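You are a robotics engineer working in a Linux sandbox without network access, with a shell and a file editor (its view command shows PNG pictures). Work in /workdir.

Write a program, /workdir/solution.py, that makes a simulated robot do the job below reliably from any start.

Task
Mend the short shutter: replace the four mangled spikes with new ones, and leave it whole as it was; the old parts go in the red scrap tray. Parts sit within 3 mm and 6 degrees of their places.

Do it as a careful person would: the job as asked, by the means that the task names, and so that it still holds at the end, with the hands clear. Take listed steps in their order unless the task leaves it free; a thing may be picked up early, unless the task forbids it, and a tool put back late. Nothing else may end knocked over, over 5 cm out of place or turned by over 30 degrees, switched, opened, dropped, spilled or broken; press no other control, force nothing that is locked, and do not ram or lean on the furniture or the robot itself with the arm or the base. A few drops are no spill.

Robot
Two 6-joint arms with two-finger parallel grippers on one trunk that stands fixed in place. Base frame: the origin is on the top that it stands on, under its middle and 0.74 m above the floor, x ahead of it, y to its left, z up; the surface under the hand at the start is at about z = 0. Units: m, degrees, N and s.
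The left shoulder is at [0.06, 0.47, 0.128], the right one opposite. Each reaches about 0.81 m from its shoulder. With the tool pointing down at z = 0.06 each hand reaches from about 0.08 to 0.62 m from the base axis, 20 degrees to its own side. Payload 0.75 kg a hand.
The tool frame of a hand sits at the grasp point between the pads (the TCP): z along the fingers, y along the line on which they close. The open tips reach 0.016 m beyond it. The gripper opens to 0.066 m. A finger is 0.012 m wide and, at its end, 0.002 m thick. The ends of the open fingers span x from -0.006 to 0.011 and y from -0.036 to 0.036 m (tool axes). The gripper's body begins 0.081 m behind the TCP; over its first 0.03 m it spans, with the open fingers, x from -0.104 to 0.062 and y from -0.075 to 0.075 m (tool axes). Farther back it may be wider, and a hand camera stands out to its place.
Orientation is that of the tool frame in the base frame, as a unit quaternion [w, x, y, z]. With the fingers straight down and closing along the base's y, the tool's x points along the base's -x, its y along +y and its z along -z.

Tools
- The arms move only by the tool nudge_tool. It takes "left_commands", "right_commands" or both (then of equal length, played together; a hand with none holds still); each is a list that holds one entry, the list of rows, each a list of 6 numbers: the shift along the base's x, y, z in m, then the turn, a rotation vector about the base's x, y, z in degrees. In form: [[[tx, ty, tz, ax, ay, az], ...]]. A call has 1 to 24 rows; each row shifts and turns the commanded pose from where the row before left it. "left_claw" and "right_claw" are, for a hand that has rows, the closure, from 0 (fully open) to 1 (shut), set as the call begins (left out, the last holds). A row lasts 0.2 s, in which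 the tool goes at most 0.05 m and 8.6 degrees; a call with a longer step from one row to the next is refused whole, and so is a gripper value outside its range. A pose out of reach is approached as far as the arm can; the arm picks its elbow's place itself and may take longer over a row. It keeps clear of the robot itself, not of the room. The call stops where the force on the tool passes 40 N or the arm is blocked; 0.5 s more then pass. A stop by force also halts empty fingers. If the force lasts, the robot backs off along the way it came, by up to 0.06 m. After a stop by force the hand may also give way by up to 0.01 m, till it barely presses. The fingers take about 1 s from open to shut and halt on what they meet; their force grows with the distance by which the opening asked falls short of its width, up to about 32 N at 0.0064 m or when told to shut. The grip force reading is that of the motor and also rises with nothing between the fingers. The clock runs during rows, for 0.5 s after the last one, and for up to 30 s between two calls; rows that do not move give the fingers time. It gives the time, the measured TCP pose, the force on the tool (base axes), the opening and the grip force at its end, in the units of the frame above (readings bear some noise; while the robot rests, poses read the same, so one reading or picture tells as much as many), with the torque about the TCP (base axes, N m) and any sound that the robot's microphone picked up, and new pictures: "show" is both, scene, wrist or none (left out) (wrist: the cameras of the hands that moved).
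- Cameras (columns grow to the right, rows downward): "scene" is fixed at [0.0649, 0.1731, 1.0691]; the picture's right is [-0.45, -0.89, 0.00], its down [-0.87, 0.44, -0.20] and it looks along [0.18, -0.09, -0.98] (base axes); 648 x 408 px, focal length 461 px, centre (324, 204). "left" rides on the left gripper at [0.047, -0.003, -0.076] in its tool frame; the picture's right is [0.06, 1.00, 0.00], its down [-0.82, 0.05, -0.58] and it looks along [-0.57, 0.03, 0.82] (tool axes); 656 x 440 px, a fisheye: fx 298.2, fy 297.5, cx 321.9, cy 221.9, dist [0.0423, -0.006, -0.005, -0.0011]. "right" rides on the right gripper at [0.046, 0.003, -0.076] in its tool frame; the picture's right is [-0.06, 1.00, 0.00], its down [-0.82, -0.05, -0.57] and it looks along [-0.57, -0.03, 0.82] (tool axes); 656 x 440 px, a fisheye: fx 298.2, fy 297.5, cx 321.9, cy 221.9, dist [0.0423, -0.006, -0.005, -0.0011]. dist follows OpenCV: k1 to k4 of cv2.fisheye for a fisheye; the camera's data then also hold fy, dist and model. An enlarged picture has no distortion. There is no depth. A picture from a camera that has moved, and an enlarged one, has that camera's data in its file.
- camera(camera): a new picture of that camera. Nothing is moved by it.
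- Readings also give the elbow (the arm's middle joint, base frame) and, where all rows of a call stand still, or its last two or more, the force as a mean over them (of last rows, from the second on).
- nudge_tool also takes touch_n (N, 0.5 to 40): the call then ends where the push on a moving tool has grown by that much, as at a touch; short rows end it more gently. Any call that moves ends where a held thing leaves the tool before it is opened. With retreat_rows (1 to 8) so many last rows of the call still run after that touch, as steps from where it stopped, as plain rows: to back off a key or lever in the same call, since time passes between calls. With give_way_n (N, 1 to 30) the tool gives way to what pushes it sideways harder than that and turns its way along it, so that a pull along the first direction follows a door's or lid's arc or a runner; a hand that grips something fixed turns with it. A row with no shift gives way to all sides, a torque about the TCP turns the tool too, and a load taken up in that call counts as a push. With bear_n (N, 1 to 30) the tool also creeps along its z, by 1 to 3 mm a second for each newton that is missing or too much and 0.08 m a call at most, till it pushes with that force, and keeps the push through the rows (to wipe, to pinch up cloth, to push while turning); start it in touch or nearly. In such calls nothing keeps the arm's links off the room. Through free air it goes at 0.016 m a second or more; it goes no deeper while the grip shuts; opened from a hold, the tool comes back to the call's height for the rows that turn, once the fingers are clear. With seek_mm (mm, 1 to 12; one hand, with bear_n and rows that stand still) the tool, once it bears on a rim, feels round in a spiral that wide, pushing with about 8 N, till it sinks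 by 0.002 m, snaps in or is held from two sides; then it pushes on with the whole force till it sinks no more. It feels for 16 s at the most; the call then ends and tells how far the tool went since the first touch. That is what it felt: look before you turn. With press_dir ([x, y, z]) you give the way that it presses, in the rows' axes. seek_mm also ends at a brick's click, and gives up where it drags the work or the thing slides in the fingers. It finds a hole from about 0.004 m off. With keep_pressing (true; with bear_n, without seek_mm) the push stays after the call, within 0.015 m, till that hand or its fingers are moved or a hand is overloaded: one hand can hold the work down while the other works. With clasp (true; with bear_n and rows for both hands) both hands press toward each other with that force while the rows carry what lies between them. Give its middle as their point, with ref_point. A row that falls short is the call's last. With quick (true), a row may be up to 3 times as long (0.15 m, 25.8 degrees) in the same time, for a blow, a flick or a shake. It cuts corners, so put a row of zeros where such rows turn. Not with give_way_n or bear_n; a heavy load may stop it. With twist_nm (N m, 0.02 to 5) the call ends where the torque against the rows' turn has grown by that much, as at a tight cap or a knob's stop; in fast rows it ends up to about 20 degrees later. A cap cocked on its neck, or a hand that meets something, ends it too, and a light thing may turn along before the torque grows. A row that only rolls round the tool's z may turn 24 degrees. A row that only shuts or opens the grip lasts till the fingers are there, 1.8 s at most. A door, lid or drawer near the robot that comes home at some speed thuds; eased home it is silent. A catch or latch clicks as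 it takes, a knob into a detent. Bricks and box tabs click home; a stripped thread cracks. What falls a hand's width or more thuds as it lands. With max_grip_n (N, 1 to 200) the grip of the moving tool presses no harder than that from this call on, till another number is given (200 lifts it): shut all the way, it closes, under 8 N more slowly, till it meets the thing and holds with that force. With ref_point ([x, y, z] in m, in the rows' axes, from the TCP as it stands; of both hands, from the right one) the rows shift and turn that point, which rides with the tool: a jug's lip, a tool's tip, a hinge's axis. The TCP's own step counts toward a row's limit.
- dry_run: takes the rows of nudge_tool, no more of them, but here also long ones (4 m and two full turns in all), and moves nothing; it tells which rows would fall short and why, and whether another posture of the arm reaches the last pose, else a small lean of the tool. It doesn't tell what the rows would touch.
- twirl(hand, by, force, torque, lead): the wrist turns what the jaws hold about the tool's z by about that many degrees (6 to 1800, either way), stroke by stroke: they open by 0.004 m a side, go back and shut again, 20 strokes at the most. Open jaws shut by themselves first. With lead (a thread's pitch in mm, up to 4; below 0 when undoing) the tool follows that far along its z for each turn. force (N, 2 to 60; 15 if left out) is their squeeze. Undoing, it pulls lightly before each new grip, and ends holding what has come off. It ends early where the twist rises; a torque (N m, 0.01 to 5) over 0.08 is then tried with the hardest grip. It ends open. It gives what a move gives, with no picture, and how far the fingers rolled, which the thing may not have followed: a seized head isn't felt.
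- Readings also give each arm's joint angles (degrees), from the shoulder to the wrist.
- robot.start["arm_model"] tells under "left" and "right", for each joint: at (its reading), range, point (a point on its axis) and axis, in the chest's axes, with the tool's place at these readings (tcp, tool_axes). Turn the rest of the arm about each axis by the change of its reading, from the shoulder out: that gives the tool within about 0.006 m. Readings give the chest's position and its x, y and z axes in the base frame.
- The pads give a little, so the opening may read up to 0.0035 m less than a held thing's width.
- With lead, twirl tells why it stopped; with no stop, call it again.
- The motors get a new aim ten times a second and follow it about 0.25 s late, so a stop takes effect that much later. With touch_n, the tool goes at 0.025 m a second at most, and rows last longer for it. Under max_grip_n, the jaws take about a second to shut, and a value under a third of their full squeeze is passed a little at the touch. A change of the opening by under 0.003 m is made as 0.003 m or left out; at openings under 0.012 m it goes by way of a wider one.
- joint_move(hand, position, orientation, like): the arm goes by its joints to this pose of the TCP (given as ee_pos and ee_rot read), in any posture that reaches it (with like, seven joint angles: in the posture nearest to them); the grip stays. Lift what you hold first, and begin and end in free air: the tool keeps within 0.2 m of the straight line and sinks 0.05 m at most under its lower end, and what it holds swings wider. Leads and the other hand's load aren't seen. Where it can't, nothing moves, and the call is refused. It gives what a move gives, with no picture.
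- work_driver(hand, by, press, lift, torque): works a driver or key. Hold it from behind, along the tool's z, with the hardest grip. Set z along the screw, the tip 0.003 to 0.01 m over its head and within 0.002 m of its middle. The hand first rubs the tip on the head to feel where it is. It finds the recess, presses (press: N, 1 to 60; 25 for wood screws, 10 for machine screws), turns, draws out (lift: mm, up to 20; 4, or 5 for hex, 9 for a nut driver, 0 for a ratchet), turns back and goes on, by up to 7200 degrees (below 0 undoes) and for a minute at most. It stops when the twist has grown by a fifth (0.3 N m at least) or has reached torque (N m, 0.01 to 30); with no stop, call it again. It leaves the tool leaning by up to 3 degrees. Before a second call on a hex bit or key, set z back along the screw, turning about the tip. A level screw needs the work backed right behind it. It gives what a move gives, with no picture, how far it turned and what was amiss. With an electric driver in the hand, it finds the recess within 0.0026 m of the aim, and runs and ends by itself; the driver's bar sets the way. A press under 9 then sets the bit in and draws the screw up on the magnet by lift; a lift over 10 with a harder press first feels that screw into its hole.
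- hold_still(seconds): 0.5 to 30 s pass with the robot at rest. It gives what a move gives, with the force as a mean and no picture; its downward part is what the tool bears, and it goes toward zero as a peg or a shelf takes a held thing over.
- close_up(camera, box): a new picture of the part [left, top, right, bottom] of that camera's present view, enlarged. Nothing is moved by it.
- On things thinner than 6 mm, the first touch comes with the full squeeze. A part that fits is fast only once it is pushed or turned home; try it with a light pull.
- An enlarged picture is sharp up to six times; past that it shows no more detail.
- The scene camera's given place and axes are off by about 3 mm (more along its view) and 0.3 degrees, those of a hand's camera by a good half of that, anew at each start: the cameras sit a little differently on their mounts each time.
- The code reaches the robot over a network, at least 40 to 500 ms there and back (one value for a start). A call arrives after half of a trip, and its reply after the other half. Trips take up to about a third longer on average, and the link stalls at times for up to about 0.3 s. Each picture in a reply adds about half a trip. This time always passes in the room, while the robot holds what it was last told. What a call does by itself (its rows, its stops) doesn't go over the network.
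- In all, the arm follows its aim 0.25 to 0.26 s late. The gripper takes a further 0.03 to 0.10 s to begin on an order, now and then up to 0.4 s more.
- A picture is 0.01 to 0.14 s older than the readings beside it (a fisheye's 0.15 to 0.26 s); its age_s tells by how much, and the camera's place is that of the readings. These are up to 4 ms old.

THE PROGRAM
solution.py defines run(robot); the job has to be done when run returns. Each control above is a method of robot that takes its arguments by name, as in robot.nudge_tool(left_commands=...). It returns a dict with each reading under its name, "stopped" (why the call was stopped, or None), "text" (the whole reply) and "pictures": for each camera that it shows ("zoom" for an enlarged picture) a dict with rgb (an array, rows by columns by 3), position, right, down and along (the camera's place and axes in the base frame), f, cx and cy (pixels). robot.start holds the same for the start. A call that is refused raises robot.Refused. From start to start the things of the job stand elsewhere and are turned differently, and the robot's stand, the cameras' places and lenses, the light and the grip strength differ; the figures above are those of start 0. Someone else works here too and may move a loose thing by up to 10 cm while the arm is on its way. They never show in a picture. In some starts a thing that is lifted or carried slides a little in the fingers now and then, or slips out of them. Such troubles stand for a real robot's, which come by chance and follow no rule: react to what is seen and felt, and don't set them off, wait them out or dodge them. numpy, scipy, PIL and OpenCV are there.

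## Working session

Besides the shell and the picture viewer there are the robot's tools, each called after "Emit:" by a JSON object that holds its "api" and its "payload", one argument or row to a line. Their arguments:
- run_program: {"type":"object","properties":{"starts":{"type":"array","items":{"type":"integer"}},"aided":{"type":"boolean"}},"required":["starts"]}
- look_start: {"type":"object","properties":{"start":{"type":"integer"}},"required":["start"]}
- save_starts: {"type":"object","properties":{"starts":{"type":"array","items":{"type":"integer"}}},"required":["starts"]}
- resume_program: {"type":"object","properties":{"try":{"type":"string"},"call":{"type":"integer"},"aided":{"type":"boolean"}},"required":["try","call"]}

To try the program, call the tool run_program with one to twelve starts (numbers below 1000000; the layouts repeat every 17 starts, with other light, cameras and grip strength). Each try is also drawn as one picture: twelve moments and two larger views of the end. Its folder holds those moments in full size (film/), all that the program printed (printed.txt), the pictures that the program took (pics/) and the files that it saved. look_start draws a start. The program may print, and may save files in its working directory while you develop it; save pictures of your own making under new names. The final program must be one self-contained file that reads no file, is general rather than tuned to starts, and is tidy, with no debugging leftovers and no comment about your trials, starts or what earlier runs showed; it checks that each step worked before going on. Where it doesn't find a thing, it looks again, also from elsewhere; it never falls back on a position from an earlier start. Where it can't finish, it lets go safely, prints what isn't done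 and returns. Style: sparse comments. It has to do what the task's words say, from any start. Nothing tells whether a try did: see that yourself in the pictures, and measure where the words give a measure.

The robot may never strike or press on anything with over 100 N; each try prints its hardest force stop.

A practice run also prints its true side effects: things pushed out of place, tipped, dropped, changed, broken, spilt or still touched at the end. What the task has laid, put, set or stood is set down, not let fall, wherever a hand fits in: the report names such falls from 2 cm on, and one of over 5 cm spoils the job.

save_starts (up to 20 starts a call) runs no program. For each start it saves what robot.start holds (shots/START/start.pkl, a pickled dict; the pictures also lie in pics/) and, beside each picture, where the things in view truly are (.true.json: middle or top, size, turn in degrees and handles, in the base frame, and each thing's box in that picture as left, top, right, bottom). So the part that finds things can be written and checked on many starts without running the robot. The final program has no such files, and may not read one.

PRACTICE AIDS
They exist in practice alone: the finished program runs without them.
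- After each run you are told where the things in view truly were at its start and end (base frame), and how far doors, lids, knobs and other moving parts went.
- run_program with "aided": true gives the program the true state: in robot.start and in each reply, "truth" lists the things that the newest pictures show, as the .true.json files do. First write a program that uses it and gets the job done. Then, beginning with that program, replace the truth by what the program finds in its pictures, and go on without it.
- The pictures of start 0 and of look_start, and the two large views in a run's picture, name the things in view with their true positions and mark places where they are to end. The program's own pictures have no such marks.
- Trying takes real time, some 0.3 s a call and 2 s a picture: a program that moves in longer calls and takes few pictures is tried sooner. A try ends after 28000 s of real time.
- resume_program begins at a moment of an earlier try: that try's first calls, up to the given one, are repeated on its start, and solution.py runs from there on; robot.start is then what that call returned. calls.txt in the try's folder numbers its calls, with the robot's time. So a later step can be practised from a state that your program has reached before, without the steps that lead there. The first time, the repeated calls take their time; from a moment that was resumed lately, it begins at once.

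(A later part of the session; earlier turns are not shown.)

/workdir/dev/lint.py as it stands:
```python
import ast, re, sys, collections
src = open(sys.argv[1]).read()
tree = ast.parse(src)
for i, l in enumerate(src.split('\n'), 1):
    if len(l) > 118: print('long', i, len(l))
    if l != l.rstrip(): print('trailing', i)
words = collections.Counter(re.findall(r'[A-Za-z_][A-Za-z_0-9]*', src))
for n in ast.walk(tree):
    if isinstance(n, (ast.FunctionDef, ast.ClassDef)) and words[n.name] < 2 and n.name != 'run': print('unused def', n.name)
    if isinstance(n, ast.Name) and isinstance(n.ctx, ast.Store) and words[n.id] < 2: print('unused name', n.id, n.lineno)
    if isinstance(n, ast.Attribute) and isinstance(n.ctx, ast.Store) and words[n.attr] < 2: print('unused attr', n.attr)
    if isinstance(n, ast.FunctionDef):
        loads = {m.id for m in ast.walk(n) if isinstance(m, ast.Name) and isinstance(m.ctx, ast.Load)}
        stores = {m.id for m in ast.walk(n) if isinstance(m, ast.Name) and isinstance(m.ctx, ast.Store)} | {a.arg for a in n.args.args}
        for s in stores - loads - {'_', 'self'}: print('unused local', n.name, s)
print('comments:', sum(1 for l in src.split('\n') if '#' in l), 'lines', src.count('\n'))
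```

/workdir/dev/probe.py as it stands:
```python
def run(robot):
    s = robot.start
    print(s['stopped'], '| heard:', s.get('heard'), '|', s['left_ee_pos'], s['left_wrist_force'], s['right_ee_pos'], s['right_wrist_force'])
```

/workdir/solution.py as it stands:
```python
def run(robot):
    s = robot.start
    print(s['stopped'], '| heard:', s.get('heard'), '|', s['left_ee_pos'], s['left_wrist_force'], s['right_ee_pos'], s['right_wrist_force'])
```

```bash
cd /workdir; md5sum solution.py dev/final.py; cp dev/probe.py solution.py
```

```text
e73afdc5e13ef3521f37f5eab9be330e  solution.py
e73afdc5e13ef3521f37f5eab9be330e  dev/final.py
```

Emit:
{"api": "resume_program", "payload": {
  "try": "031_start359677",
  "call": 205,
  "aided": true
}}

```text
start 359677: the program ran to its end; ended at 397 s after 0 calls; force stops 0; side effects: spike is still touched; picture: runs/034_start359677/film.png
truly, at the start (base frame, m): short shutter middle [0.348, 0.1, 0.067], turned -90.0 degrees; blue spike middle [0.373, 0.398, 0.045], turned -65.0 degrees; blue spike middle [0.418, 0.419, 0.045], turned -65.0 degrees; blue spike middle [0.465, 0.44, 0.045], turned -65.0 degrees; blue spike middle [0.515, 0.463, 0.045], turned -65.0 degrees; mangled spike middle [0.258, 0.24, 0.046], turned -90.0 degrees; mangled spike middle [0.438, 0.24, 0.046], turned -90.0 degrees; mangled spike middle [0.258, -0.04, 0.046], turned -90.0 degrees; mangled spike middle [0.438, -0.04, 0.046], turned -90.0 degrees; spike tray top [0.448, -0.245, 0.004], turned -86.0 degrees; red scrap tray middle [0.448, -0.245, 0.014], turned -86.0 degrees; drilled block middle [0.443, 0.43, 0.02], turned -65.0 degrees; leaflet middle [0.632, 0.107, 0.133], turned -94.0 degrees; thumb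 nut middle [0.288, -0.336, 0.008], turned -90.0 degrees; flat brown box inner wall middle [0.303, 0.546, 0.002], turned to -0.0 degrees (shut 90.0, open 0.0); flat brown box wall top middle [0.303, 0.575, 0.002], turned to -0.0 degrees (shut 90.0, open 0.0)
truly, at the end (base frame, m): short shutter middle [0.347, 0.1, 0.067], turned -90.0 degrees; blue spike middle [0.376, 0.398, 0.045], turned -66.0 degrees; blue spike middle [0.257, 0.24, 0.06], turned -106.0 degrees; blue spike middle [0.438, -0.04, 0.046], turned -147.0 degrees; blue spike middle [0.258, -0.04, 0.046], turned -118.0 degrees; mangled spike middle [0.453, -0.267, 0.011], turned 98.0 degrees; mangled spike middle [0.438, 0.24, 0.046], turned -90.0 degrees; mangled spike middle [0.451, -0.241, 0.011], turned -101.0 degrees; mangled spike middle [0.448, -0.246, 0.02], turned -124.0 degrees; spike tray top [0.449, -0.245, 0.004], turned -86.0 degrees; thumb nut middle [0.288, -0.51, 0.008], turned -90.0 degrees; paint tank middle [0.328, -0.645, 0.071], turned -90.0 degrees; thumb nut middle [0.288, -0.452, 0.008], turned -90.0 degrees; drilled block middle [0.445, 0.43, 0.02], turned -66.0 degrees; thumb nut middle [0.288, -0.394, 0.008], turned -90.0 degrees; thumb nut middle [0.288, -0.336, 0.008], turned -90.0 degrees
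truly, parts that move: flat brown box inner wall turns from 90 (shut) to 0 (open) degrees: -0 at the start, -0 to -0 on the way, -0 at the end; flat brown box wall top turns from 90 (shut) to 0 (open) degrees: -0 at the start, -0 to -0 on the way, -0 at the end; flat brown box front wall turns from 90 (shut) to 0 (open) degrees: -0 at the start, -0 to -0 on the way, -0 at the end; flat brown box left front ear turns from 90 (shut) to 0 (open) degrees: -0 at the start, -0 to -0 on the way, -0 at the end; flat brown box right front ear turns from 90 (shut) to 0 (open) degrees: -0 at the start, -0 to -0 on the way, -0 at the end
None | heard: None | [0.2562, 0.2437, 0.104] [-0.2, 1.4, 7.1] [0.2953, -0.4989, 0.2858] [2.9, -0.4, 0.5]
```

```bash
cd /workdir; cp dev/final.py solution.py; md5sum solution.py; d=$(ls -d runs/034_* | tail -1); cat $d/printed.txt
```

```text
e73afdc5e13ef3521f37f5eab9be330e  solution.py
None | heard: None | [0.2562, 0.2437, 0.104] [-0.2, 1.4, 7.1] [0.2953, -0.4989, 0.2858] [2.9, -0.4, 0.5]
```

```bash
cd /workdir; cp dev/probe.py solution.py
```

```text
(no output)
```

Emit:
{"api": "resume_program", "payload": {
  "try": "031_start359677",
  "call": 256,
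  "aided": true
}}

```text
start 359677: the program ran to its end; ended at 492 s after 0 calls; force stops 0; side effects: none; picture: runs/035_start359677/film.png
truly, at the start (base frame, m): short shutter middle [0.348, 0.1, 0.067], turned -90.0 degrees; blue spike middle [0.373, 0.398, 0.045], turned -65.0 degrees; blue spike middle [0.418, 0.419, 0.045], turned -65.0 degrees; blue spike middle [0.465, 0.44, 0.045], turned -65.0 degrees; blue spike middle [0.515, 0.463, 0.045], turned -65.0 degrees; mangled spike middle [0.258, 0.24, 0.046], turned -90.0 degrees; mangled spike middle [0.438, 0.24, 0.046], turned -90.0 degrees; mangled spike middle [0.258, -0.04, 0.046], turned -90.0 degrees; mangled spike middle [0.438, -0.04, 0.046], turned -90.0 degrees; spike tray top [0.448, -0.245, 0.004], turned -86.0 degrees; red scrap tray middle [0.448, -0.245, 0.014], turned -86.0 degrees; drilled block middle [0.443, 0.43, 0.02], turned -65.0 degrees; leaflet middle [0.632, 0.107, 0.133], turned -94.0 degrees; thumb nut middle [0.288, -0.336, 0.008], turned -90.0 degrees; flat brown box inner wall middle [0.303, 0.546, 0.002], turned to -0.0 degrees (shut 90.0, open 0.0); flat brown box wall top middle [0.303, 0.575, 0.002], turned to -0.0 degrees (shut 90.0, open 0.0)
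truly, at the end (base frame, m): short shutter middle [0.348, 0.1, 0.067], turned -90.0 degrees; blue spike middle [0.376, 0.398, 0.045], turned -66.0 degrees; blue spike middle [0.258, 0.24, 0.047], turned -102.0 degrees; blue spike middle [0.438, -0.04, 0.046], turned -147.0 degrees; blue spike middle [0.258, -0.04, 0.046], turned -118.0 degrees; mangled spike middle [0.453, -0.268, 0.011], turned 96.0 degrees; mangled spike middle [0.472, -0.264, 0.019], turned -37.0 degrees; mangled spike middle [0.451, -0.241, 0.011], turned -101.0 degrees; mangled spike middle [0.448, -0.246, 0.02], turned -124.0 degrees; spike tray top [0.449, -0.245, 0.004], turned -86.0 degrees; red scrap tray middle [0.449, -0.245, 0.014], turned -86.0 degrees; tank cover middle [0.433, -0.425, 0.02], turned -90.0 degrees; thumb nut middle [0.288, -0.336, 0.008], turned -90.0 degrees; flat brown box inner wall middle [0.303, 0.546, 0.002], turned to -0.0 degrees (shut 90.0, open 0.0); thumb nut middle [0.288, -0.394, 0.008], turned -90.0 degrees; flat brown box wall top middle [0.303, 0.575, 0.002], turned to -0.0 degrees (shut 90.0, open 0.0)
truly, parts that move: flat brown box inner wall turns from 90 (shut) to 0 (open) degrees: -0 at the start, -0 to -0 on the way, -0 at the end; flat brown box wall top turns from 90 (shut) to 0 (open) degrees: -0 at the start, -0 to -0 on the way, -0 at the end; flat brown box front wall turns from 90 (shut) to 0 (open) degrees: -0 at the start, -0 to -0 on the way, -0 at the end; flat brown box left front ear turns from 90 (shut) to 0 (open) degrees: -0 at the start, -0 to -0 on the way, -0 at the end
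None | heard: None | [0.2932, 0.4935, 0.2918] [-1.4, 0.8, -0.3] [0.458, -0.2798, 0.2241] [-14.7, -5.4, -7.5]
```

```bash
cd /workdir; cp dev/final.py solution.py; md5sum solution.py; d=$(ls -d runs/035_* | tail -1); cat $d/printed.txt
```

```text
e73afdc5e13ef3521f37f5eab9be330e  solution.py
None | heard: None | [0.2932, 0.4935, 0.2918] [-1.4, 0.8, -0.3] [0.458, -0.2798, 0.2241] [-14.7, -5.4, -7.5]
```

Emit:
{"api": "run_program", "payload": {
  "starts": [564579,655564,715099,298957,196074,653324,736625,770575]
}}

```text
start 564579: the program ran to its end; ended at 548 s after 295 calls; force stops 0; side effects: none; picture: runs/036_start564579/film.png
truly, at the start (base frame, m): short shutter middle [0.348, 0.1, 0.067], turned -90.0 degrees; blue spike middle [0.353, 0.447, 0.045], turned -107.0 degrees; blue spike middle [0.401, 0.433, 0.045], turned -107.0 degrees; blue spike middle [0.451, 0.418, 0.045], turned -107.0 degrees; blue spike middle [0.503, 0.402, 0.045], turned -107.0 degrees; mangled spike middle [0.258, 0.24, 0.046], turned -90.0 degrees; mangled spike middle [0.438, 0.24, 0.046], turned -90.0 degrees; mangled spike middle [0.258, -0.04, 0.046], turned -90.0 degrees; mangled spike middle [0.438, -0.04, 0.046], turned -90.0 degrees; spike tray top [0.281, -0.229, 0.004], turned -84.0 degrees; tank cover middle [0.433, -0.425, 0.02], turned -90.0 degrees; thumb nut middle [0.288, -0.452, 0.008], turned -90.0 degrees; thumb nut middle [0.288, -0.51, 0.008], turned -90.0 degrees; thumb nut middle [0.288, -0.394, 0.008], turned -90.0 degrees; paint tank middle [0.328, -0.645, 0.071], turned -90.0 degrees; thumb nut middle [0.288, -0.336, 0.008], turned -90.0 degrees
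truly, at the end (base frame, m): short shutter middle [0.348, 0.1, 0.067], turned -90.0 degrees; blue spike middle [0.438, 0.24, 0.046], turned -102.0 degrees; blue spike middle [0.258, 0.24, 0.046], turned -150.0 degrees; blue spike middle [0.438, -0.04, 0.046], turned -129.0 degrees; blue spike middle [0.258, -0.04, 0.046], turned 180.0 degrees; mangled spike middle [0.291, -0.238, 0.011], turned 73.0 degrees; mangled spike middle [0.293, -0.224, 0.011], turned -100.0 degrees; mangled spike middle [0.282, -0.249, 0.011], turned 106.0 degrees; mangled spike middle [0.289, -0.2, 0.011], turned -121.0 degrees; spike tray top [0.283, -0.229, 0.004], turned -84.0 degrees; thumb nut middle [0.288, -0.51, 0.008], turned -90.0 degrees; paint tank middle [0.328, -0.645, 0.071], turned -90.0 degrees; thumb nut middle [0.288, -0.452, 0.008], turned -90.0 degrees; thumb nut middle [0.288, -0.394, 0.008], turned -90.0 degrees; flat brown box inner wall middle [0.303, 0.546, 0.002], turned to -0.0 degrees (shut 90.0, open 0.0); flat brown box wall top middle [0.303, 0.575, 0.002], turned to -0.0 degrees (shut 90.0, open 0.0)
truly, parts that move: flat brown box inner wall turns from 90 (shut) to 0 (open) degrees: -0 at the start, -0 to -0 on the way, -0 at the end; flat brown box wall top turns from 90 (shut) to 0 (open) degrees: -0 at the start, -0 to -0 on the way, -0 at the end; flat brown box front wall turns from 90 (shut) to 0 (open) degrees: -0 at the start, -0 to -0 on the way, -0 at the end; flat brown box left front ear turns from 90 (shut) to 0 (open) degrees: -0 at the start, -0 to -0 on the way, -0 at the end; flat brown box right front ear turns from 90 (shut) to 0 (open) degrees: -0 at the start, -0 to -0 on the way, -0 at the end

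start 655564: the program ran to its end; ended at 547 s after 310 calls; force stops 0; side effects: none; picture: runs/036_start655564/film.png
truly, at the start (base frame, m): short shutter middle [0.348, 0.1, 0.067], turned -90.0 degrees; blue spike middle [0.401, 0.404, 0.045], turned -96.0 degrees; blue spike middle [0.45, 0.398, 0.045], turned -96.0 degrees; blue spike middle [0.502, 0.393, 0.045], turned -96.0 degrees; blue spike middle [0.556, 0.387, 0.045], turned -96.0 degrees; mangled spike middle [0.258, 0.24, 0.046], turned -90.0 degrees; mangled spike middle [0.438, 0.24, 0.046], turned -90.0 degrees; mangled spike middle [0.258, -0.04, 0.046], turned -90.0 degrees; mangled spike middle [0.438, -0.04, 0.046], turned -90.0 degrees; spike tray top [0.36, -0.208, 0.004], turned -97.0 degrees; red scrap tray middle [0.36, -0.208, 0.014], turned -97.0 degrees; drilled block middle [0.478, 0.396, 0.02], turned -96.0 degrees; thumb nut middle [0.288, -0.336, 0.008], turned -90.0 degrees; flat brown box inner wall middle [0.303, 0.546, 0.002], turned to -0.0 degrees (shut 90.0, open 0.0); leaflet middle [0.647, 0.091, 0.133], turned -89.0 degrees; flat brown box wall top middle [0.303, 0.575, 0.002], turned to -0.0 degrees (shut 90.0, open 0.0)
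truly, at the end (base frame, m): short shutter middle [0.348, 0.101, 0.067], turned -90.0 degrees; blue spike middle [0.438, 0.24, 0.046], turned -105.0 degrees; blue spike middle [0.258, 0.24, 0.046], turned -142.0 degrees; blue spike middle [0.438, -0.04, 0.046], turned -108.0 degrees; blue spike middle [0.258, -0.04, 0.046], turned -142.0 degrees; mangled spike middle [0.373, -0.182, 0.011], turned -113.0 degrees; mangled spike middle [0.368, -0.234, 0.017], turned 91.0 degrees; mangled spike middle [0.358, -0.23, 0.011], turned -118.0 degrees; mangled spike middle [0.357, -0.201, 0.011], turned -102.0 degrees; spike tray top [0.362, -0.208, 0.004], turned -97.0 degrees; thumb nut middle [0.288, -0.51, 0.008], turned -90.0 degrees; thumb nut middle [0.288, -0.452, 0.008], turned -90.0 degrees; flat brown box inner wall middle [0.303, 0.546, 0.002], turned to -0.0 degrees (shut 90.0, open 0.0); paint tank middle [0.328, -0.645, 0.071], turned -90.0 degrees; flat brown box wall top middle [0.303, 0.575, 0.002], turned to -0.0 degrees (shut 90.0, open 0.0); thumb nut middle [0.288, -0.394, 0.008], turned -90.0 degrees
truly, parts that move: flat brown box inner wall turns from 90 (shut) to 0 (open) degrees: -0 at the start, -0 to -0 on the way, -0 at the end; flat brown box wall top turns from 90 (shut) to 0 (open) degrees: -0 at the start, -0 to -0 on the way, -0 at the end; flat brown box front wall turns from 90 (shut) to 0 (open) degrees: -0 at the start, -0 to -0 on the way, -0 at the end; flat brown box left front ear turns from 90 (shut) to 0 (open) degrees: -0 at the start, -0 to -0 on the way, -0 at the end; flat brown box right front ear turns from 90 (shut) to 0 (open) degrees: -0 at the start, -0 to -0 on the way, -0 at the end; flat brown box right side turns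 from 90 (shut) to 0 (open) degrees: -0 at the start, -0 to -0 on the way, -0 at the end

start 715099: the program ran to its end; ended at 593 s after 323 calls; force stops 0; side effects: none; picture: runs/036_start715099/film.png
truly, at the start (base frame, m): short shutter middle [0.348, 0.0, 0.067], turned -90.0 degrees; blue spike middle [0.256, 0.347, 0.045], turned -92.0 degrees; blue spike middle [0.306, 0.345, 0.045], turned -92.0 degrees; blue spike middle [0.358, 0.343, 0.045], turned -92.0 degrees; blue spike middle [0.412, 0.34, 0.045], turned -92.0 degrees; mangled spike middle [0.258, 0.14, 0.046], turned -90.0 degrees; mangled spike middle [0.438, 0.14, 0.046], turned -90.0 degrees; mangled spike middle [0.258, -0.14, 0.046], turned -90.0 degrees; mangled spike middle [0.438, -0.14, 0.046], turned -90.0 degrees; spike tray top [0.366, -0.333, 0.004], turned -93.0 degrees; drilled block middle [0.333, 0.344, 0.02], turned -92.0 degrees; flat brown box inner wall middle [0.303, 0.446, 0.002], turned to -0.0 degrees (shut 90.0, open 0.0); flat brown box wall top middle [0.303, 0.475, 0.002], turned to -0.0 degrees (shut 90.0, open 0.0); leaflet middle [0.628, 0.012, 0.133], turned -88.0 degrees; flat brown box front wall middle [0.303, 0.505, 0.002], turned to -0.0 degrees (shut 90.0, open 0.0); flat brown box right front ear middle [0.416, 0.506, 0.002], turned to -0.0 degrees (shut 90.0, open 0.0)
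truly, at the end (base frame, m): short shutter middle [0.348, 0.0, 0.067], turned -90.0 degrees; blue spike middle [0.438, 0.14, 0.046], turned -102.0 degrees; blue spike middle [0.258, 0.14, 0.046], turned -126.0 degrees; blue spike middle [0.258, -0.14, 0.046], turned -155.0 degrees; blue spike middle [0.438, -0.14, 0.046], turned -138.0 degrees; mangled spike middle [0.372, -0.334, 0.011], turned 75.0 degrees; mangled spike middle [0.369, -0.349, 0.011], turned 80.0 degrees; mangled spike middle [0.36, -0.367, 0.011], turned 87.0 degrees; mangled spike middle [0.366, -0.32, 0.011], turned -97.0 degrees; spike tray top [0.366, -0.333, 0.004], turned -93.0 degrees; thumb nut middle [0.288, -0.494, 0.008], turned -90.0 degrees; thumb nut middle [0.288, -0.552, 0.008], turned -90.0 degrees; flat brown box front wall middle [0.303, 0.505, 0.002], turned to -0.0 degrees (shut 90.0, open 0.0); flat brown box wall top middle [0.303, 0.475, 0.002], turned to -0.0 degrees (shut 90.0, open 0.0); thumb nut middle [0.288, -0.436, 0.008], turned -90.0 degrees; flat brown box inner wall middle [0.303, 0.446, 0.002], turned to -0.0 degrees (shut 90.0, open 0.0)
truly, parts that move: flat brown box inner wall turns from 90 (shut) to 0 (open) degrees: -0 at the start, -0 to -0 on the way, -0 at the end; flat brown box wall top turns from 90 (shut) to 0 (open) degrees: -0 at the start, -0 to -0 on the way, -0 at the end; flat brown box front wall turns from 90 (shut) to 0 (open) degrees: -0 at the start, -0 to -0 on the way, -0 at the end; flat brown box right front ear turns from 90 (shut) to 0 (open) degrees: -0 at the start, -0 to -0 on the way, -0 at the end; flat brown box left front ear turns from 90 (shut) to 0 (open) degrees: -0 at the start, -0 to -0 on the way, -0 at the end

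start 298957: the program ran to its end; ended at 631 s after 323 calls; force stops 0; side effects: none; picture: runs/036_start298957/film.png
truly, at the start (base frame, m): short shutter middle [0.348, 0.05, 0.067], turned -90.0 degrees; blue spike middle [0.165, 0.312, 0.045], turned -85.0 degrees; blue spike middle [0.214, 0.317, 0.045], turned -85.0 degrees; blue spike middle [0.266, 0.322, 0.045], turned -85.0 degrees; blue spike middle [0.32, 0.327, 0.045], turned -85.0 degrees; mangled spike middle [0.258, 0.19, 0.046], turned -90.0 degrees; mangled spike middle [0.438, 0.19, 0.046], turned -90.0 degrees; mangled spike middle [0.258, -0.09, 0.046], turned -90.0 degrees; mangled spike middle [0.438, -0.09, 0.046], turned -90.0 degrees; spike tray top [0.46, -0.246, 0.004], turned -87.0 degrees; tank cover middle [0.433, -0.475, 0.02], turned -90.0 degrees; thumb nut middle [0.288, -0.444, 0.008], turned -90.0 degrees; thumb nut middle [0.288, -0.502, 0.008], turned -90.0 degrees; thumb nut middle [0.288, -0.386, 0.008], turned -90.0 degrees; thumb nut middle [0.288, -0.56, 0.008], turned -90.0 degrees; drilled block middle [0.241, 0.319, 0.02], turned -85.0 degrees
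truly, at the end (base frame, m): short shutter middle [0.348, 0.05, 0.067], turned -90.0 degrees; blue spike middle [0.438, 0.19, 0.046], turned -20.0 degrees; blue spike middle [0.258, 0.19, 0.046], turned -36.0 degrees; blue spike middle [0.258, -0.09, 0.046], turned -74.0 degrees; blue spike middle [0.438, -0.09, 0.046], turned -154.0 degrees; mangled spike middle [0.471, -0.278, 0.011], turned -110.0 degrees; mangled spike middle [0.457, -0.218, 0.011], turned 97.0 degrees; mangled spike middle [0.456, -0.245, 0.011], turned -124.0 degrees; mangled spike middle [0.469, -0.259, 0.011], turned -119.0 degrees; spike tray top [0.461, -0.246, 0.004], turned -87.0 degrees; thumb nut middle [0.288, -0.502, 0.008], turned -90.0 degrees; thumb nut middle [0.288, -0.56, 0.008], turned -90.0 degrees; thumb nut middle [0.288, -0.444, 0.008], turned -90.0 degrees; flat brown box inner wall middle [0.303, 0.496, 0.002], turned to -0.0 degrees (shut 90.0, open 0.0); flat brown box wall top middle [0.303, 0.525, 0.002], turned to -0.0 degrees (shut 90.0, open 0.0); flat brown box front wall middle [0.303, 0.555, 0.002], turned to -0.0 degrees (shut 90.0, open 0.0)
truly, parts that move: flat brown box inner wall turns from 90 (shut) to 0 (open) degrees: -0 at the start, -0 to -0 on the way, -0 at the end; flat brown box wall top turns from 90 (shut) to 0 (open) degrees: -0 at the start, -0 to -0 on the way, -0 at the end; flat brown box front wall turns from 90 (shut) to 0 (open) degrees: -0 at the start, -0 to -0 on the way, -0 at the end; flat brown box left front ear turns from 90 (shut) to 0 (open) degrees: -0 at the start, -0 to -0 on the way, -0 at the end; flat brown box right front ear turns from 90 (shut) to 0 (open) degrees: -0 at the start, -0 to -0 on the way, -0 at the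 end

start 196074: the program ran to its end; ended at 509 s after 299 calls; force stops 0; side effects: none; picture: runs/036_start196074/film.png
truly, at the start (base frame, m): short shutter middle [0.348, 0.05, 0.067], turned -90.0 degrees; blue spike middle [0.262, 0.356, 0.045], turned -65.0 degrees; blue spike middle [0.307, 0.376, 0.045], turned -65.0 degrees; blue spike middle [0.354, 0.398, 0.045], turned -65.0 degrees; blue spike middle [0.404, 0.421, 0.045], turned -65.0 degrees; mangled spike middle [0.258, 0.19, 0.046], turned -90.0 degrees; mangled spike middle [0.438, 0.19, 0.046], turned -90.0 degrees; mangled spike middle [0.258, -0.09, 0.046], turned -90.0 degrees; mangled spike middle [0.438, -0.09, 0.046], turned -90.0 degrees; spike tray top [0.382, -0.274, 0.004], turned -80.0 degrees; drilled block middle [0.332, 0.388, 0.02], turned -65.0 degrees; flat brown box inner wall middle [0.303, 0.496, 0.002], turned to -0.0 degrees (shut 90.0, open 0.0); flat brown box wall top middle [0.303, 0.525, 0.002], turned to -0.0 degrees (shut 90.0, open 0.0); flat brown box right front ear middle [0.416, 0.556, 0.002], turned to -0.0 degrees (shut 90.0, open 0.0); flat brown box front wall middle [0.303, 0.555, 0.002], turned to -0.0 degrees (shut 90.0, open 0.0); leaflet middle [0.613, -0.069, 0.133], turned -87.0 degrees
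truly, at the end (base frame, m): short shutter middle [0.348, 0.05, 0.067], turned -90.0 degrees; blue spike middle [0.438, 0.19, 0.046], turned -22.0 degrees; blue spike middle [0.258, 0.19, 0.046], turned -98.0 degrees; blue spike middle [0.438, -0.09, 0.046], turned -162.0 degrees; blue spike middle [0.258, -0.09, 0.046], turned -107.0 degrees; mangled spike middle [0.381, -0.309, 0.011], turned 110.0 degrees; mangled spike middle [0.387, -0.295, 0.011], turned 82.0 degrees; mangled spike middle [0.379, -0.276, 0.011], turned -108.0 degrees; mangled spike middle [0.382, -0.28, 0.019], turned -116.0 degrees; spike tray top [0.382, -0.274, 0.004], turned -80.0 degrees; thumb nut middle [0.288, -0.502, 0.008], turned -90.0 degrees; thumb nut middle [0.288, -0.56, 0.008], turned -90.0 degrees; thumb nut middle [0.288, -0.444, 0.008], turned -90.0 degrees; flat brown box inner wall middle [0.303, 0.496, 0.002], turned to -0.0 degrees (shut 90.0, open 0.0); flat brown box wall top middle [0.303, 0.525, 0.002], turned to -0.0 degrees (shut 90.0, open 0.0); drilled block middle [0.335, 0.385, 0.02], turned -66.0 degrees
truly, parts that move: flat brown box inner wall turns from 90 (shut) to 0 (open) degrees: -0 at the start, -0 to -0 on the way, -0 at the end; flat brown box wall top turns from 90 (shut) to 0 (open) degrees: -0 at the start, -0 to -0 on the way, -0 at the end; flat brown box right front ear turns from 90 (shut) to 0 (open) degrees: -0 at the start, -0 to -0 on the way, -0 at the end; flat brown box front wall turns from 90 (shut) to 0 (open) degrees: -0 at the start, -0 to -0 on the way, -0 at the end; flat brown box left front ear turns from 90 (shut) to 0 (open) degrees: -0 at the start, -0 to -0 on the way, -0 at the end; flat brown box right side turns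 from 90 (shut) to 0 (open) degrees: -0 at the start, -0 to -0 on the way, -0 at the end

start 653324: the program ran to its end; ended at 547 s after 310 calls; force stops 0; side effects: none; picture: runs/036_start653324/film.png
truly, at the start (base frame, m): short shutter middle [0.348, 0.15, 0.067], turned -90.0 degrees; blue spike middle [0.397, 0.415, 0.045], turned -78.0 degrees; blue spike middle [0.446, 0.425, 0.045], turned -78.0 degrees; blue spike middle [0.497, 0.435, 0.045], turned -78.0 degrees; blue spike middle [0.55, 0.446, 0.045], turned -78.0 degrees; mangled spike middle [0.258, 0.29, 0.046], turned -90.0 degrees; mangled spike middle [0.438, 0.29, 0.046], turned -90.0 degrees; mangled spike middle [0.258, 0.01, 0.046], turned -90.0 degrees; mangled spike middle [0.438, 0.01, 0.046], turned -90.0 degrees; spike tray top [0.364, -0.181, 0.004], turned -95.0 degrees; paint tank middle [0.328, -0.595, 0.071], turned -90.0 degrees; thumb nut middle [0.288, -0.46, 0.008], turned -90.0 degrees; tank cover middle [0.433, -0.375, 0.02], turned -90.0 degrees; thumb nut middle [0.288, -0.402, 0.008], turned -90.0 degrees; thumb nut middle [0.288, -0.344, 0.008], turned -90.0 degrees; thumb nut middle [0.288, -0.286, 0.008], turned -90.0 degrees
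truly, at the end (base frame, m): short shutter middle [0.349, 0.15, 0.067], turned -90.0 degrees; blue spike middle [0.438, 0.29, 0.046], turned -100.0 degrees; blue spike middle [0.258, 0.29, 0.046], turned -121.0 degrees; blue spike middle [0.438, 0.01, 0.046], turned -162.0 degrees; blue spike middle [0.258, 0.01, 0.046], turned -166.0 degrees; mangled spike middle [0.354, -0.211, 0.011], turned -101.0 degrees; mangled spike middle [0.369, -0.14, 0.011], turned -86.0 degrees; mangled spike middle [0.361, -0.198, 0.011], turned -116.0 degrees; mangled spike middle [0.365, -0.172, 0.011], turned -102.0 degrees; spike tray top [0.365, -0.181, 0.004], turned -95.0 degrees; paint tank middle [0.328, -0.595, 0.071], turned -90.0 degrees; thumb nut middle [0.288, -0.46, 0.008], turned -90.0 degrees; thumb nut middle [0.288, -0.402, 0.008], turned -90.0 degrees; flat brown box inner wall middle [0.303, 0.596, 0.002], turned to -0.0 degrees (shut 90.0, open 0.0); flat brown box wall top middle [0.303, 0.625, 0.002], turned to -0.0 degrees (shut 90.0, open 0.0); thumb nut middle [0.288, -0.344, 0.008], turned -90.0 degrees
truly, parts that move: flat brown box inner wall turns from 90 (shut) to 0 (open) degrees: -0 at the start, -0 to -0 on the way, -0 at the end; flat brown box wall top turns from 90 (shut) to 0 (open) degrees: -0 at the start, -0 to -0 on the way, -0 at the end; flat brown box front wall turns from 90 (shut) to 0 (open) degrees: -0 at the start, -0 to -0 on the way, -0 at the end; flat brown box left front ear turns from 90 (shut) to 0 (open) degrees: -0 at the start, -0 to -0 on the way, -0 at the end; flat brown box right front ear turns from 90 (shut) to 0 (open) degrees: -0 at the start, -0 to -0 on the way, -0 at the end

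start 736625: the program ran to its end; ended at 507 s after 299 calls; force stops 0; side effects: none; picture: runs/036_start736625/film.png
truly, at the start (base frame, m): short shutter middle [0.348, 0.1, 0.067], turned -90.0 degrees; blue spike middle [0.243, 0.442, 0.045], turned -114.0 degrees; blue spike middle [0.289, 0.422, 0.045], turned -114.0 degrees; blue spike middle [0.336, 0.401, 0.045], turned -114.0 degrees; blue spike middle [0.386, 0.378, 0.045], turned -114.0 degrees; mangled spike middle [0.258, 0.24, 0.046], turned -90.0 degrees; mangled spike middle [0.438, 0.24, 0.046], turned -90.0 degrees; mangled spike middle [0.258, -0.04, 0.046], turned -90.0 degrees; mangled spike middle [0.438, -0.04, 0.046], turned -90.0 degrees; spike tray top [0.416, -0.238, 0.004], turned -84.0 degrees; tank cover middle [0.433, -0.425, 0.02], turned -90.0 degrees; thumb nut middle [0.288, -0.452, 0.008], turned -90.0 degrees; thumb nut middle [0.288, -0.51, 0.008], turned -90.0 degrees; thumb nut middle [0.288, -0.394, 0.008], turned -90.0 degrees; paint tank middle [0.328, -0.645, 0.071], turned -90.0 degrees; thumb nut middle [0.288, -0.336, 0.008], turned -90.0 degrees
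truly, at the end (base frame, m): short shutter middle [0.348, 0.1, 0.067], turned -90.0 degrees; blue spike middle [0.438, 0.24, 0.046], turned -82.0 degrees; blue spike middle [0.258, 0.24, 0.046], turned -90.0 degrees; blue spike middle [0.438, -0.04, 0.046], turned -128.0 degrees; blue spike middle [0.258, -0.04, 0.046], turned -141.0 degrees; mangled spike middle [0.427, -0.224, 0.011], turned 90.0 degrees; mangled spike middle [0.413, -0.271, 0.011], turned -107.0 degrees; mangled spike middle [0.419, -0.231, 0.011], turned -105.0 degrees; mangled spike middle [0.412, -0.247, 0.011], turned -115.0 degrees; spike tray top [0.417, -0.238, 0.004], turned -84.0 degrees; thumb nut middle [0.288, -0.51, 0.008], turned -90.0 degrees; paint tank middle [0.328, -0.645, 0.071], turned -90.0 degrees; thumb nut middle [0.288, -0.452, 0.008], turned -90.0 degrees; drilled block middle [0.315, 0.413, 0.02], turned -114.0 degrees; flat brown box inner wall middle [0.303, 0.546, 0.002], turned to -0.0 degrees (shut 90.0, open 0.0); thumb nut middle [0.288, -0.394, 0.008], turned -90.0 degrees
truly, parts that move: flat brown box inner wall turns from 90 (shut) to 0 (open) degrees: -0 at the start, -0 to -0 on the way, -0 at the end; flat brown box wall top turns from 90 (shut) to 0 (open) degrees: -0 at the start, -0 to -0 on the way, -0 at the end; flat brown box front wall turns from 90 (shut) to 0 (open) degrees: -0 at the start, -0 to -0 on the way, -0 at the end; flat brown box left front ear turns from 90 (shut) to 0 (open) degrees: -0 at the start, -0 to -0 on the way, -0 at the end; flat brown box right front ear turns from 90 (shut) to 0 (open) degrees: -0 at the start, -0 to -0 on the way, -0 at the end

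start 770575: the program ran to its end; ended at 569 s after 336 calls; force stops 0; side effects: none; picture: runs/036_start770575/film.png
truly, at the start (base frame, m): short shutter middle [0.348, 0.0, 0.067], turned -90.0 degrees; blue spike middle [0.188, 0.319, 0.045], turned -108.0 degrees; blue spike middle [0.235, 0.304, 0.045], turned -108.0 degrees; blue spike middle [0.285, 0.289, 0.045], turned -108.0 degrees; blue spike middle [0.337, 0.272, 0.045], turned -108.0 degrees; mangled spike middle [0.258, 0.14, 0.046], turned -90.0 degrees; mangled spike middle [0.438, 0.14, 0.046], turned -90.0 degrees; mangled spike middle [0.258, -0.14, 0.046], turned -90.0 degrees; mangled spike middle [0.438, -0.14, 0.046], turned -90.0 degrees; spike tray top [0.254, -0.31, 0.004], turned -104.0 degrees; drilled block middle [0.261, 0.296, 0.02], turned -108.0 degrees; red scrap tray middle [0.254, -0.31, 0.014], turned -104.0 degrees; flat brown box inner wall middle [0.303, 0.446, 0.002], turned to -0.0 degrees (shut 90.0, open 0.0); leaflet middle [0.639, 0.11, 0.133], turned -88.0 degrees; flat brown box wall top middle [0.303, 0.475, 0.002], turned to -0.0 degrees (shut 90.0, open 0.0); flat brown box front wall middle [0.303, 0.505, 0.002], turned to -0.0 degrees (shut 90.0, open 0.0)
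truly, at the end (base frame, m): short shutter middle [0.348, 0.0, 0.067], turned -90.0 degrees; blue spike middle [0.438, 0.14, 0.046], turned -147.0 degrees; blue spike middle [0.258, 0.14, 0.046], turned -88.0 degrees; blue spike middle [0.258, -0.14, 0.046], turned -121.0 degrees; blue spike middle [0.438, -0.14, 0.046], turned -124.0 degrees; mangled spike middle [0.239, -0.353, 0.011], turned -103.0 degrees; mangled spike middle [0.24, -0.338, 0.011], turned -114.0 degrees; mangled spike middle [0.248, -0.322, 0.011], turned -115.0 degrees; mangled spike middle [0.255, -0.293, 0.011], turned -108.0 degrees; spike tray top [0.255, -0.31, 0.004], turned -104.0 degrees; thumb nut middle [0.288, -0.494, 0.008], turned -90.0 degrees; thumb nut middle [0.288, -0.436, 0.008], turned -90.0 degrees; thumb nut middle [0.288, -0.552, 0.008], turned -90.0 degrees; flat brown box front wall middle [0.303, 0.505, 0.002], turned to -0.0 degrees (shut 90.0, open 0.0); flat brown box wall top middle [0.303, 0.475, 0.002], turned to -0.0 degrees (shut 90.0, open 0.0); thumb nut middle [0.288, -0.61, 0.008], turned -90.0 degrees
truly, parts that move: flat brown box inner wall turns from 90 (shut) to 0 (open) degrees: -0 at the start, -0 to -0 on the way, -0 at the end; flat brown box wall top turns from 90 (shut) to 0 (open) degrees: -0 at the start, -0 to -0 on the way, -0 at the end; flat brown box front wall turns from 90 (shut) to 0 (open) degrees: -0 at the start, -0 to -0 on the way, -0 at the end; flat brown box left front ear turns from 90 (shut) to 0 (open) degrees: -0 at the start, -0 to -0 on the way, -0 at the end; flat brown box right front ear turns from 90 (shut) to 0 (open) degrees: -0 at the start, -0 to -0 on the way, -0 at the end
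```

```bash
cd /workdir; md5sum solution.py dev/final.py runs/036_start770575/solution.py runs/031_start924290/solution.py; cat runs/031_*/printed.txt runs/036_*/printed.txt | wc -c; python3 dev/lint.py solution.py
```

```text
e73afdc5e13ef3521f37f5eab9be330e  solution.py
e73afdc5e13ef3521f37f5eab9be330e  dev/final.py
e73afdc5e13ef3521f37f5eab9be330e  runs/036_start770575/solution.py
e73afdc5e13ef3521f37f5eab9be330e  runs/031_start924290/solution.py
0
comments: 14 lines 1577
```

View /workdir/runs/036_start653324/film.png

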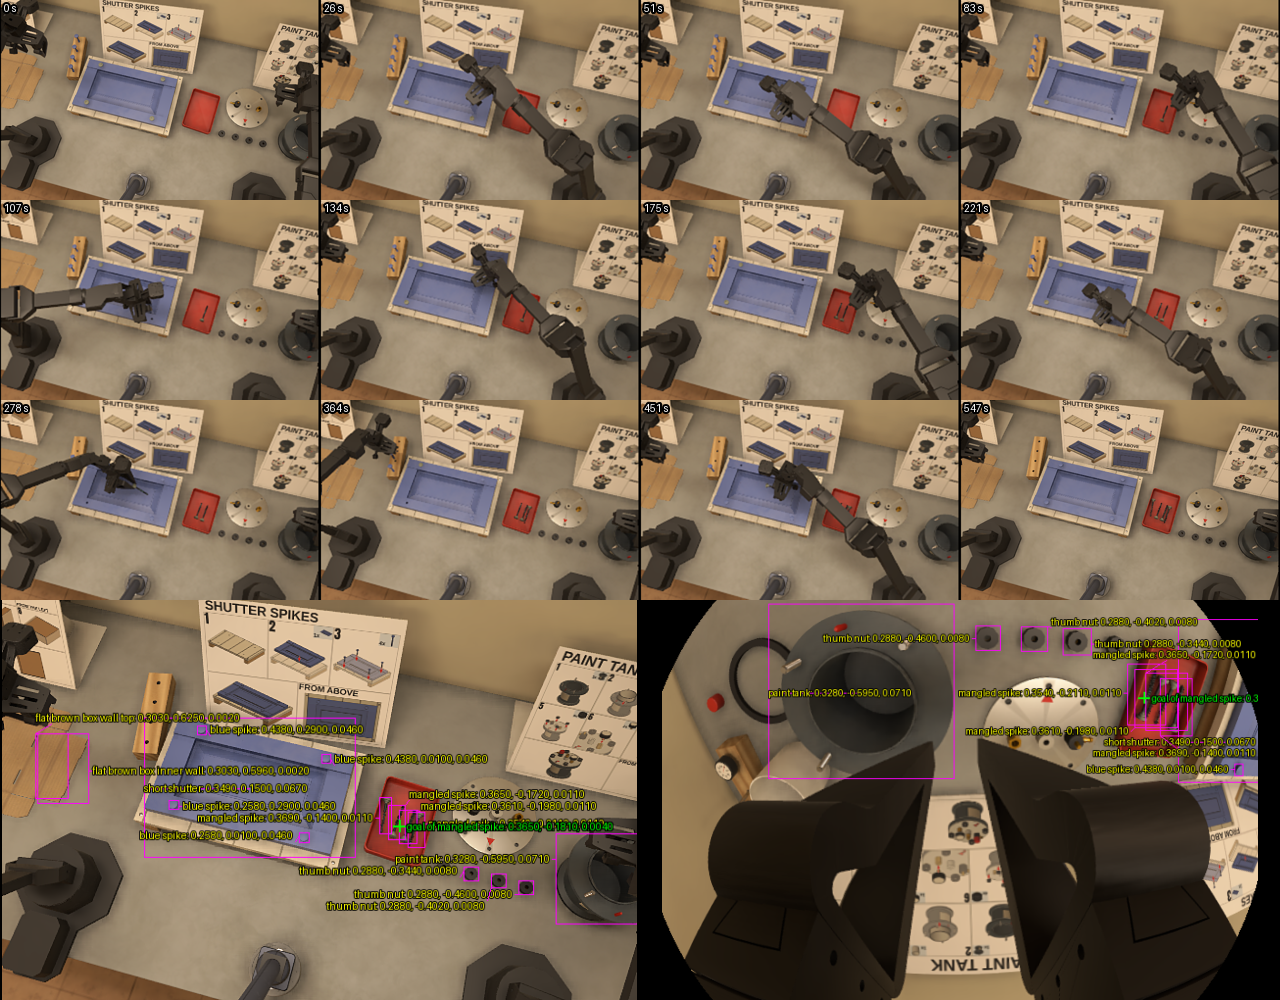

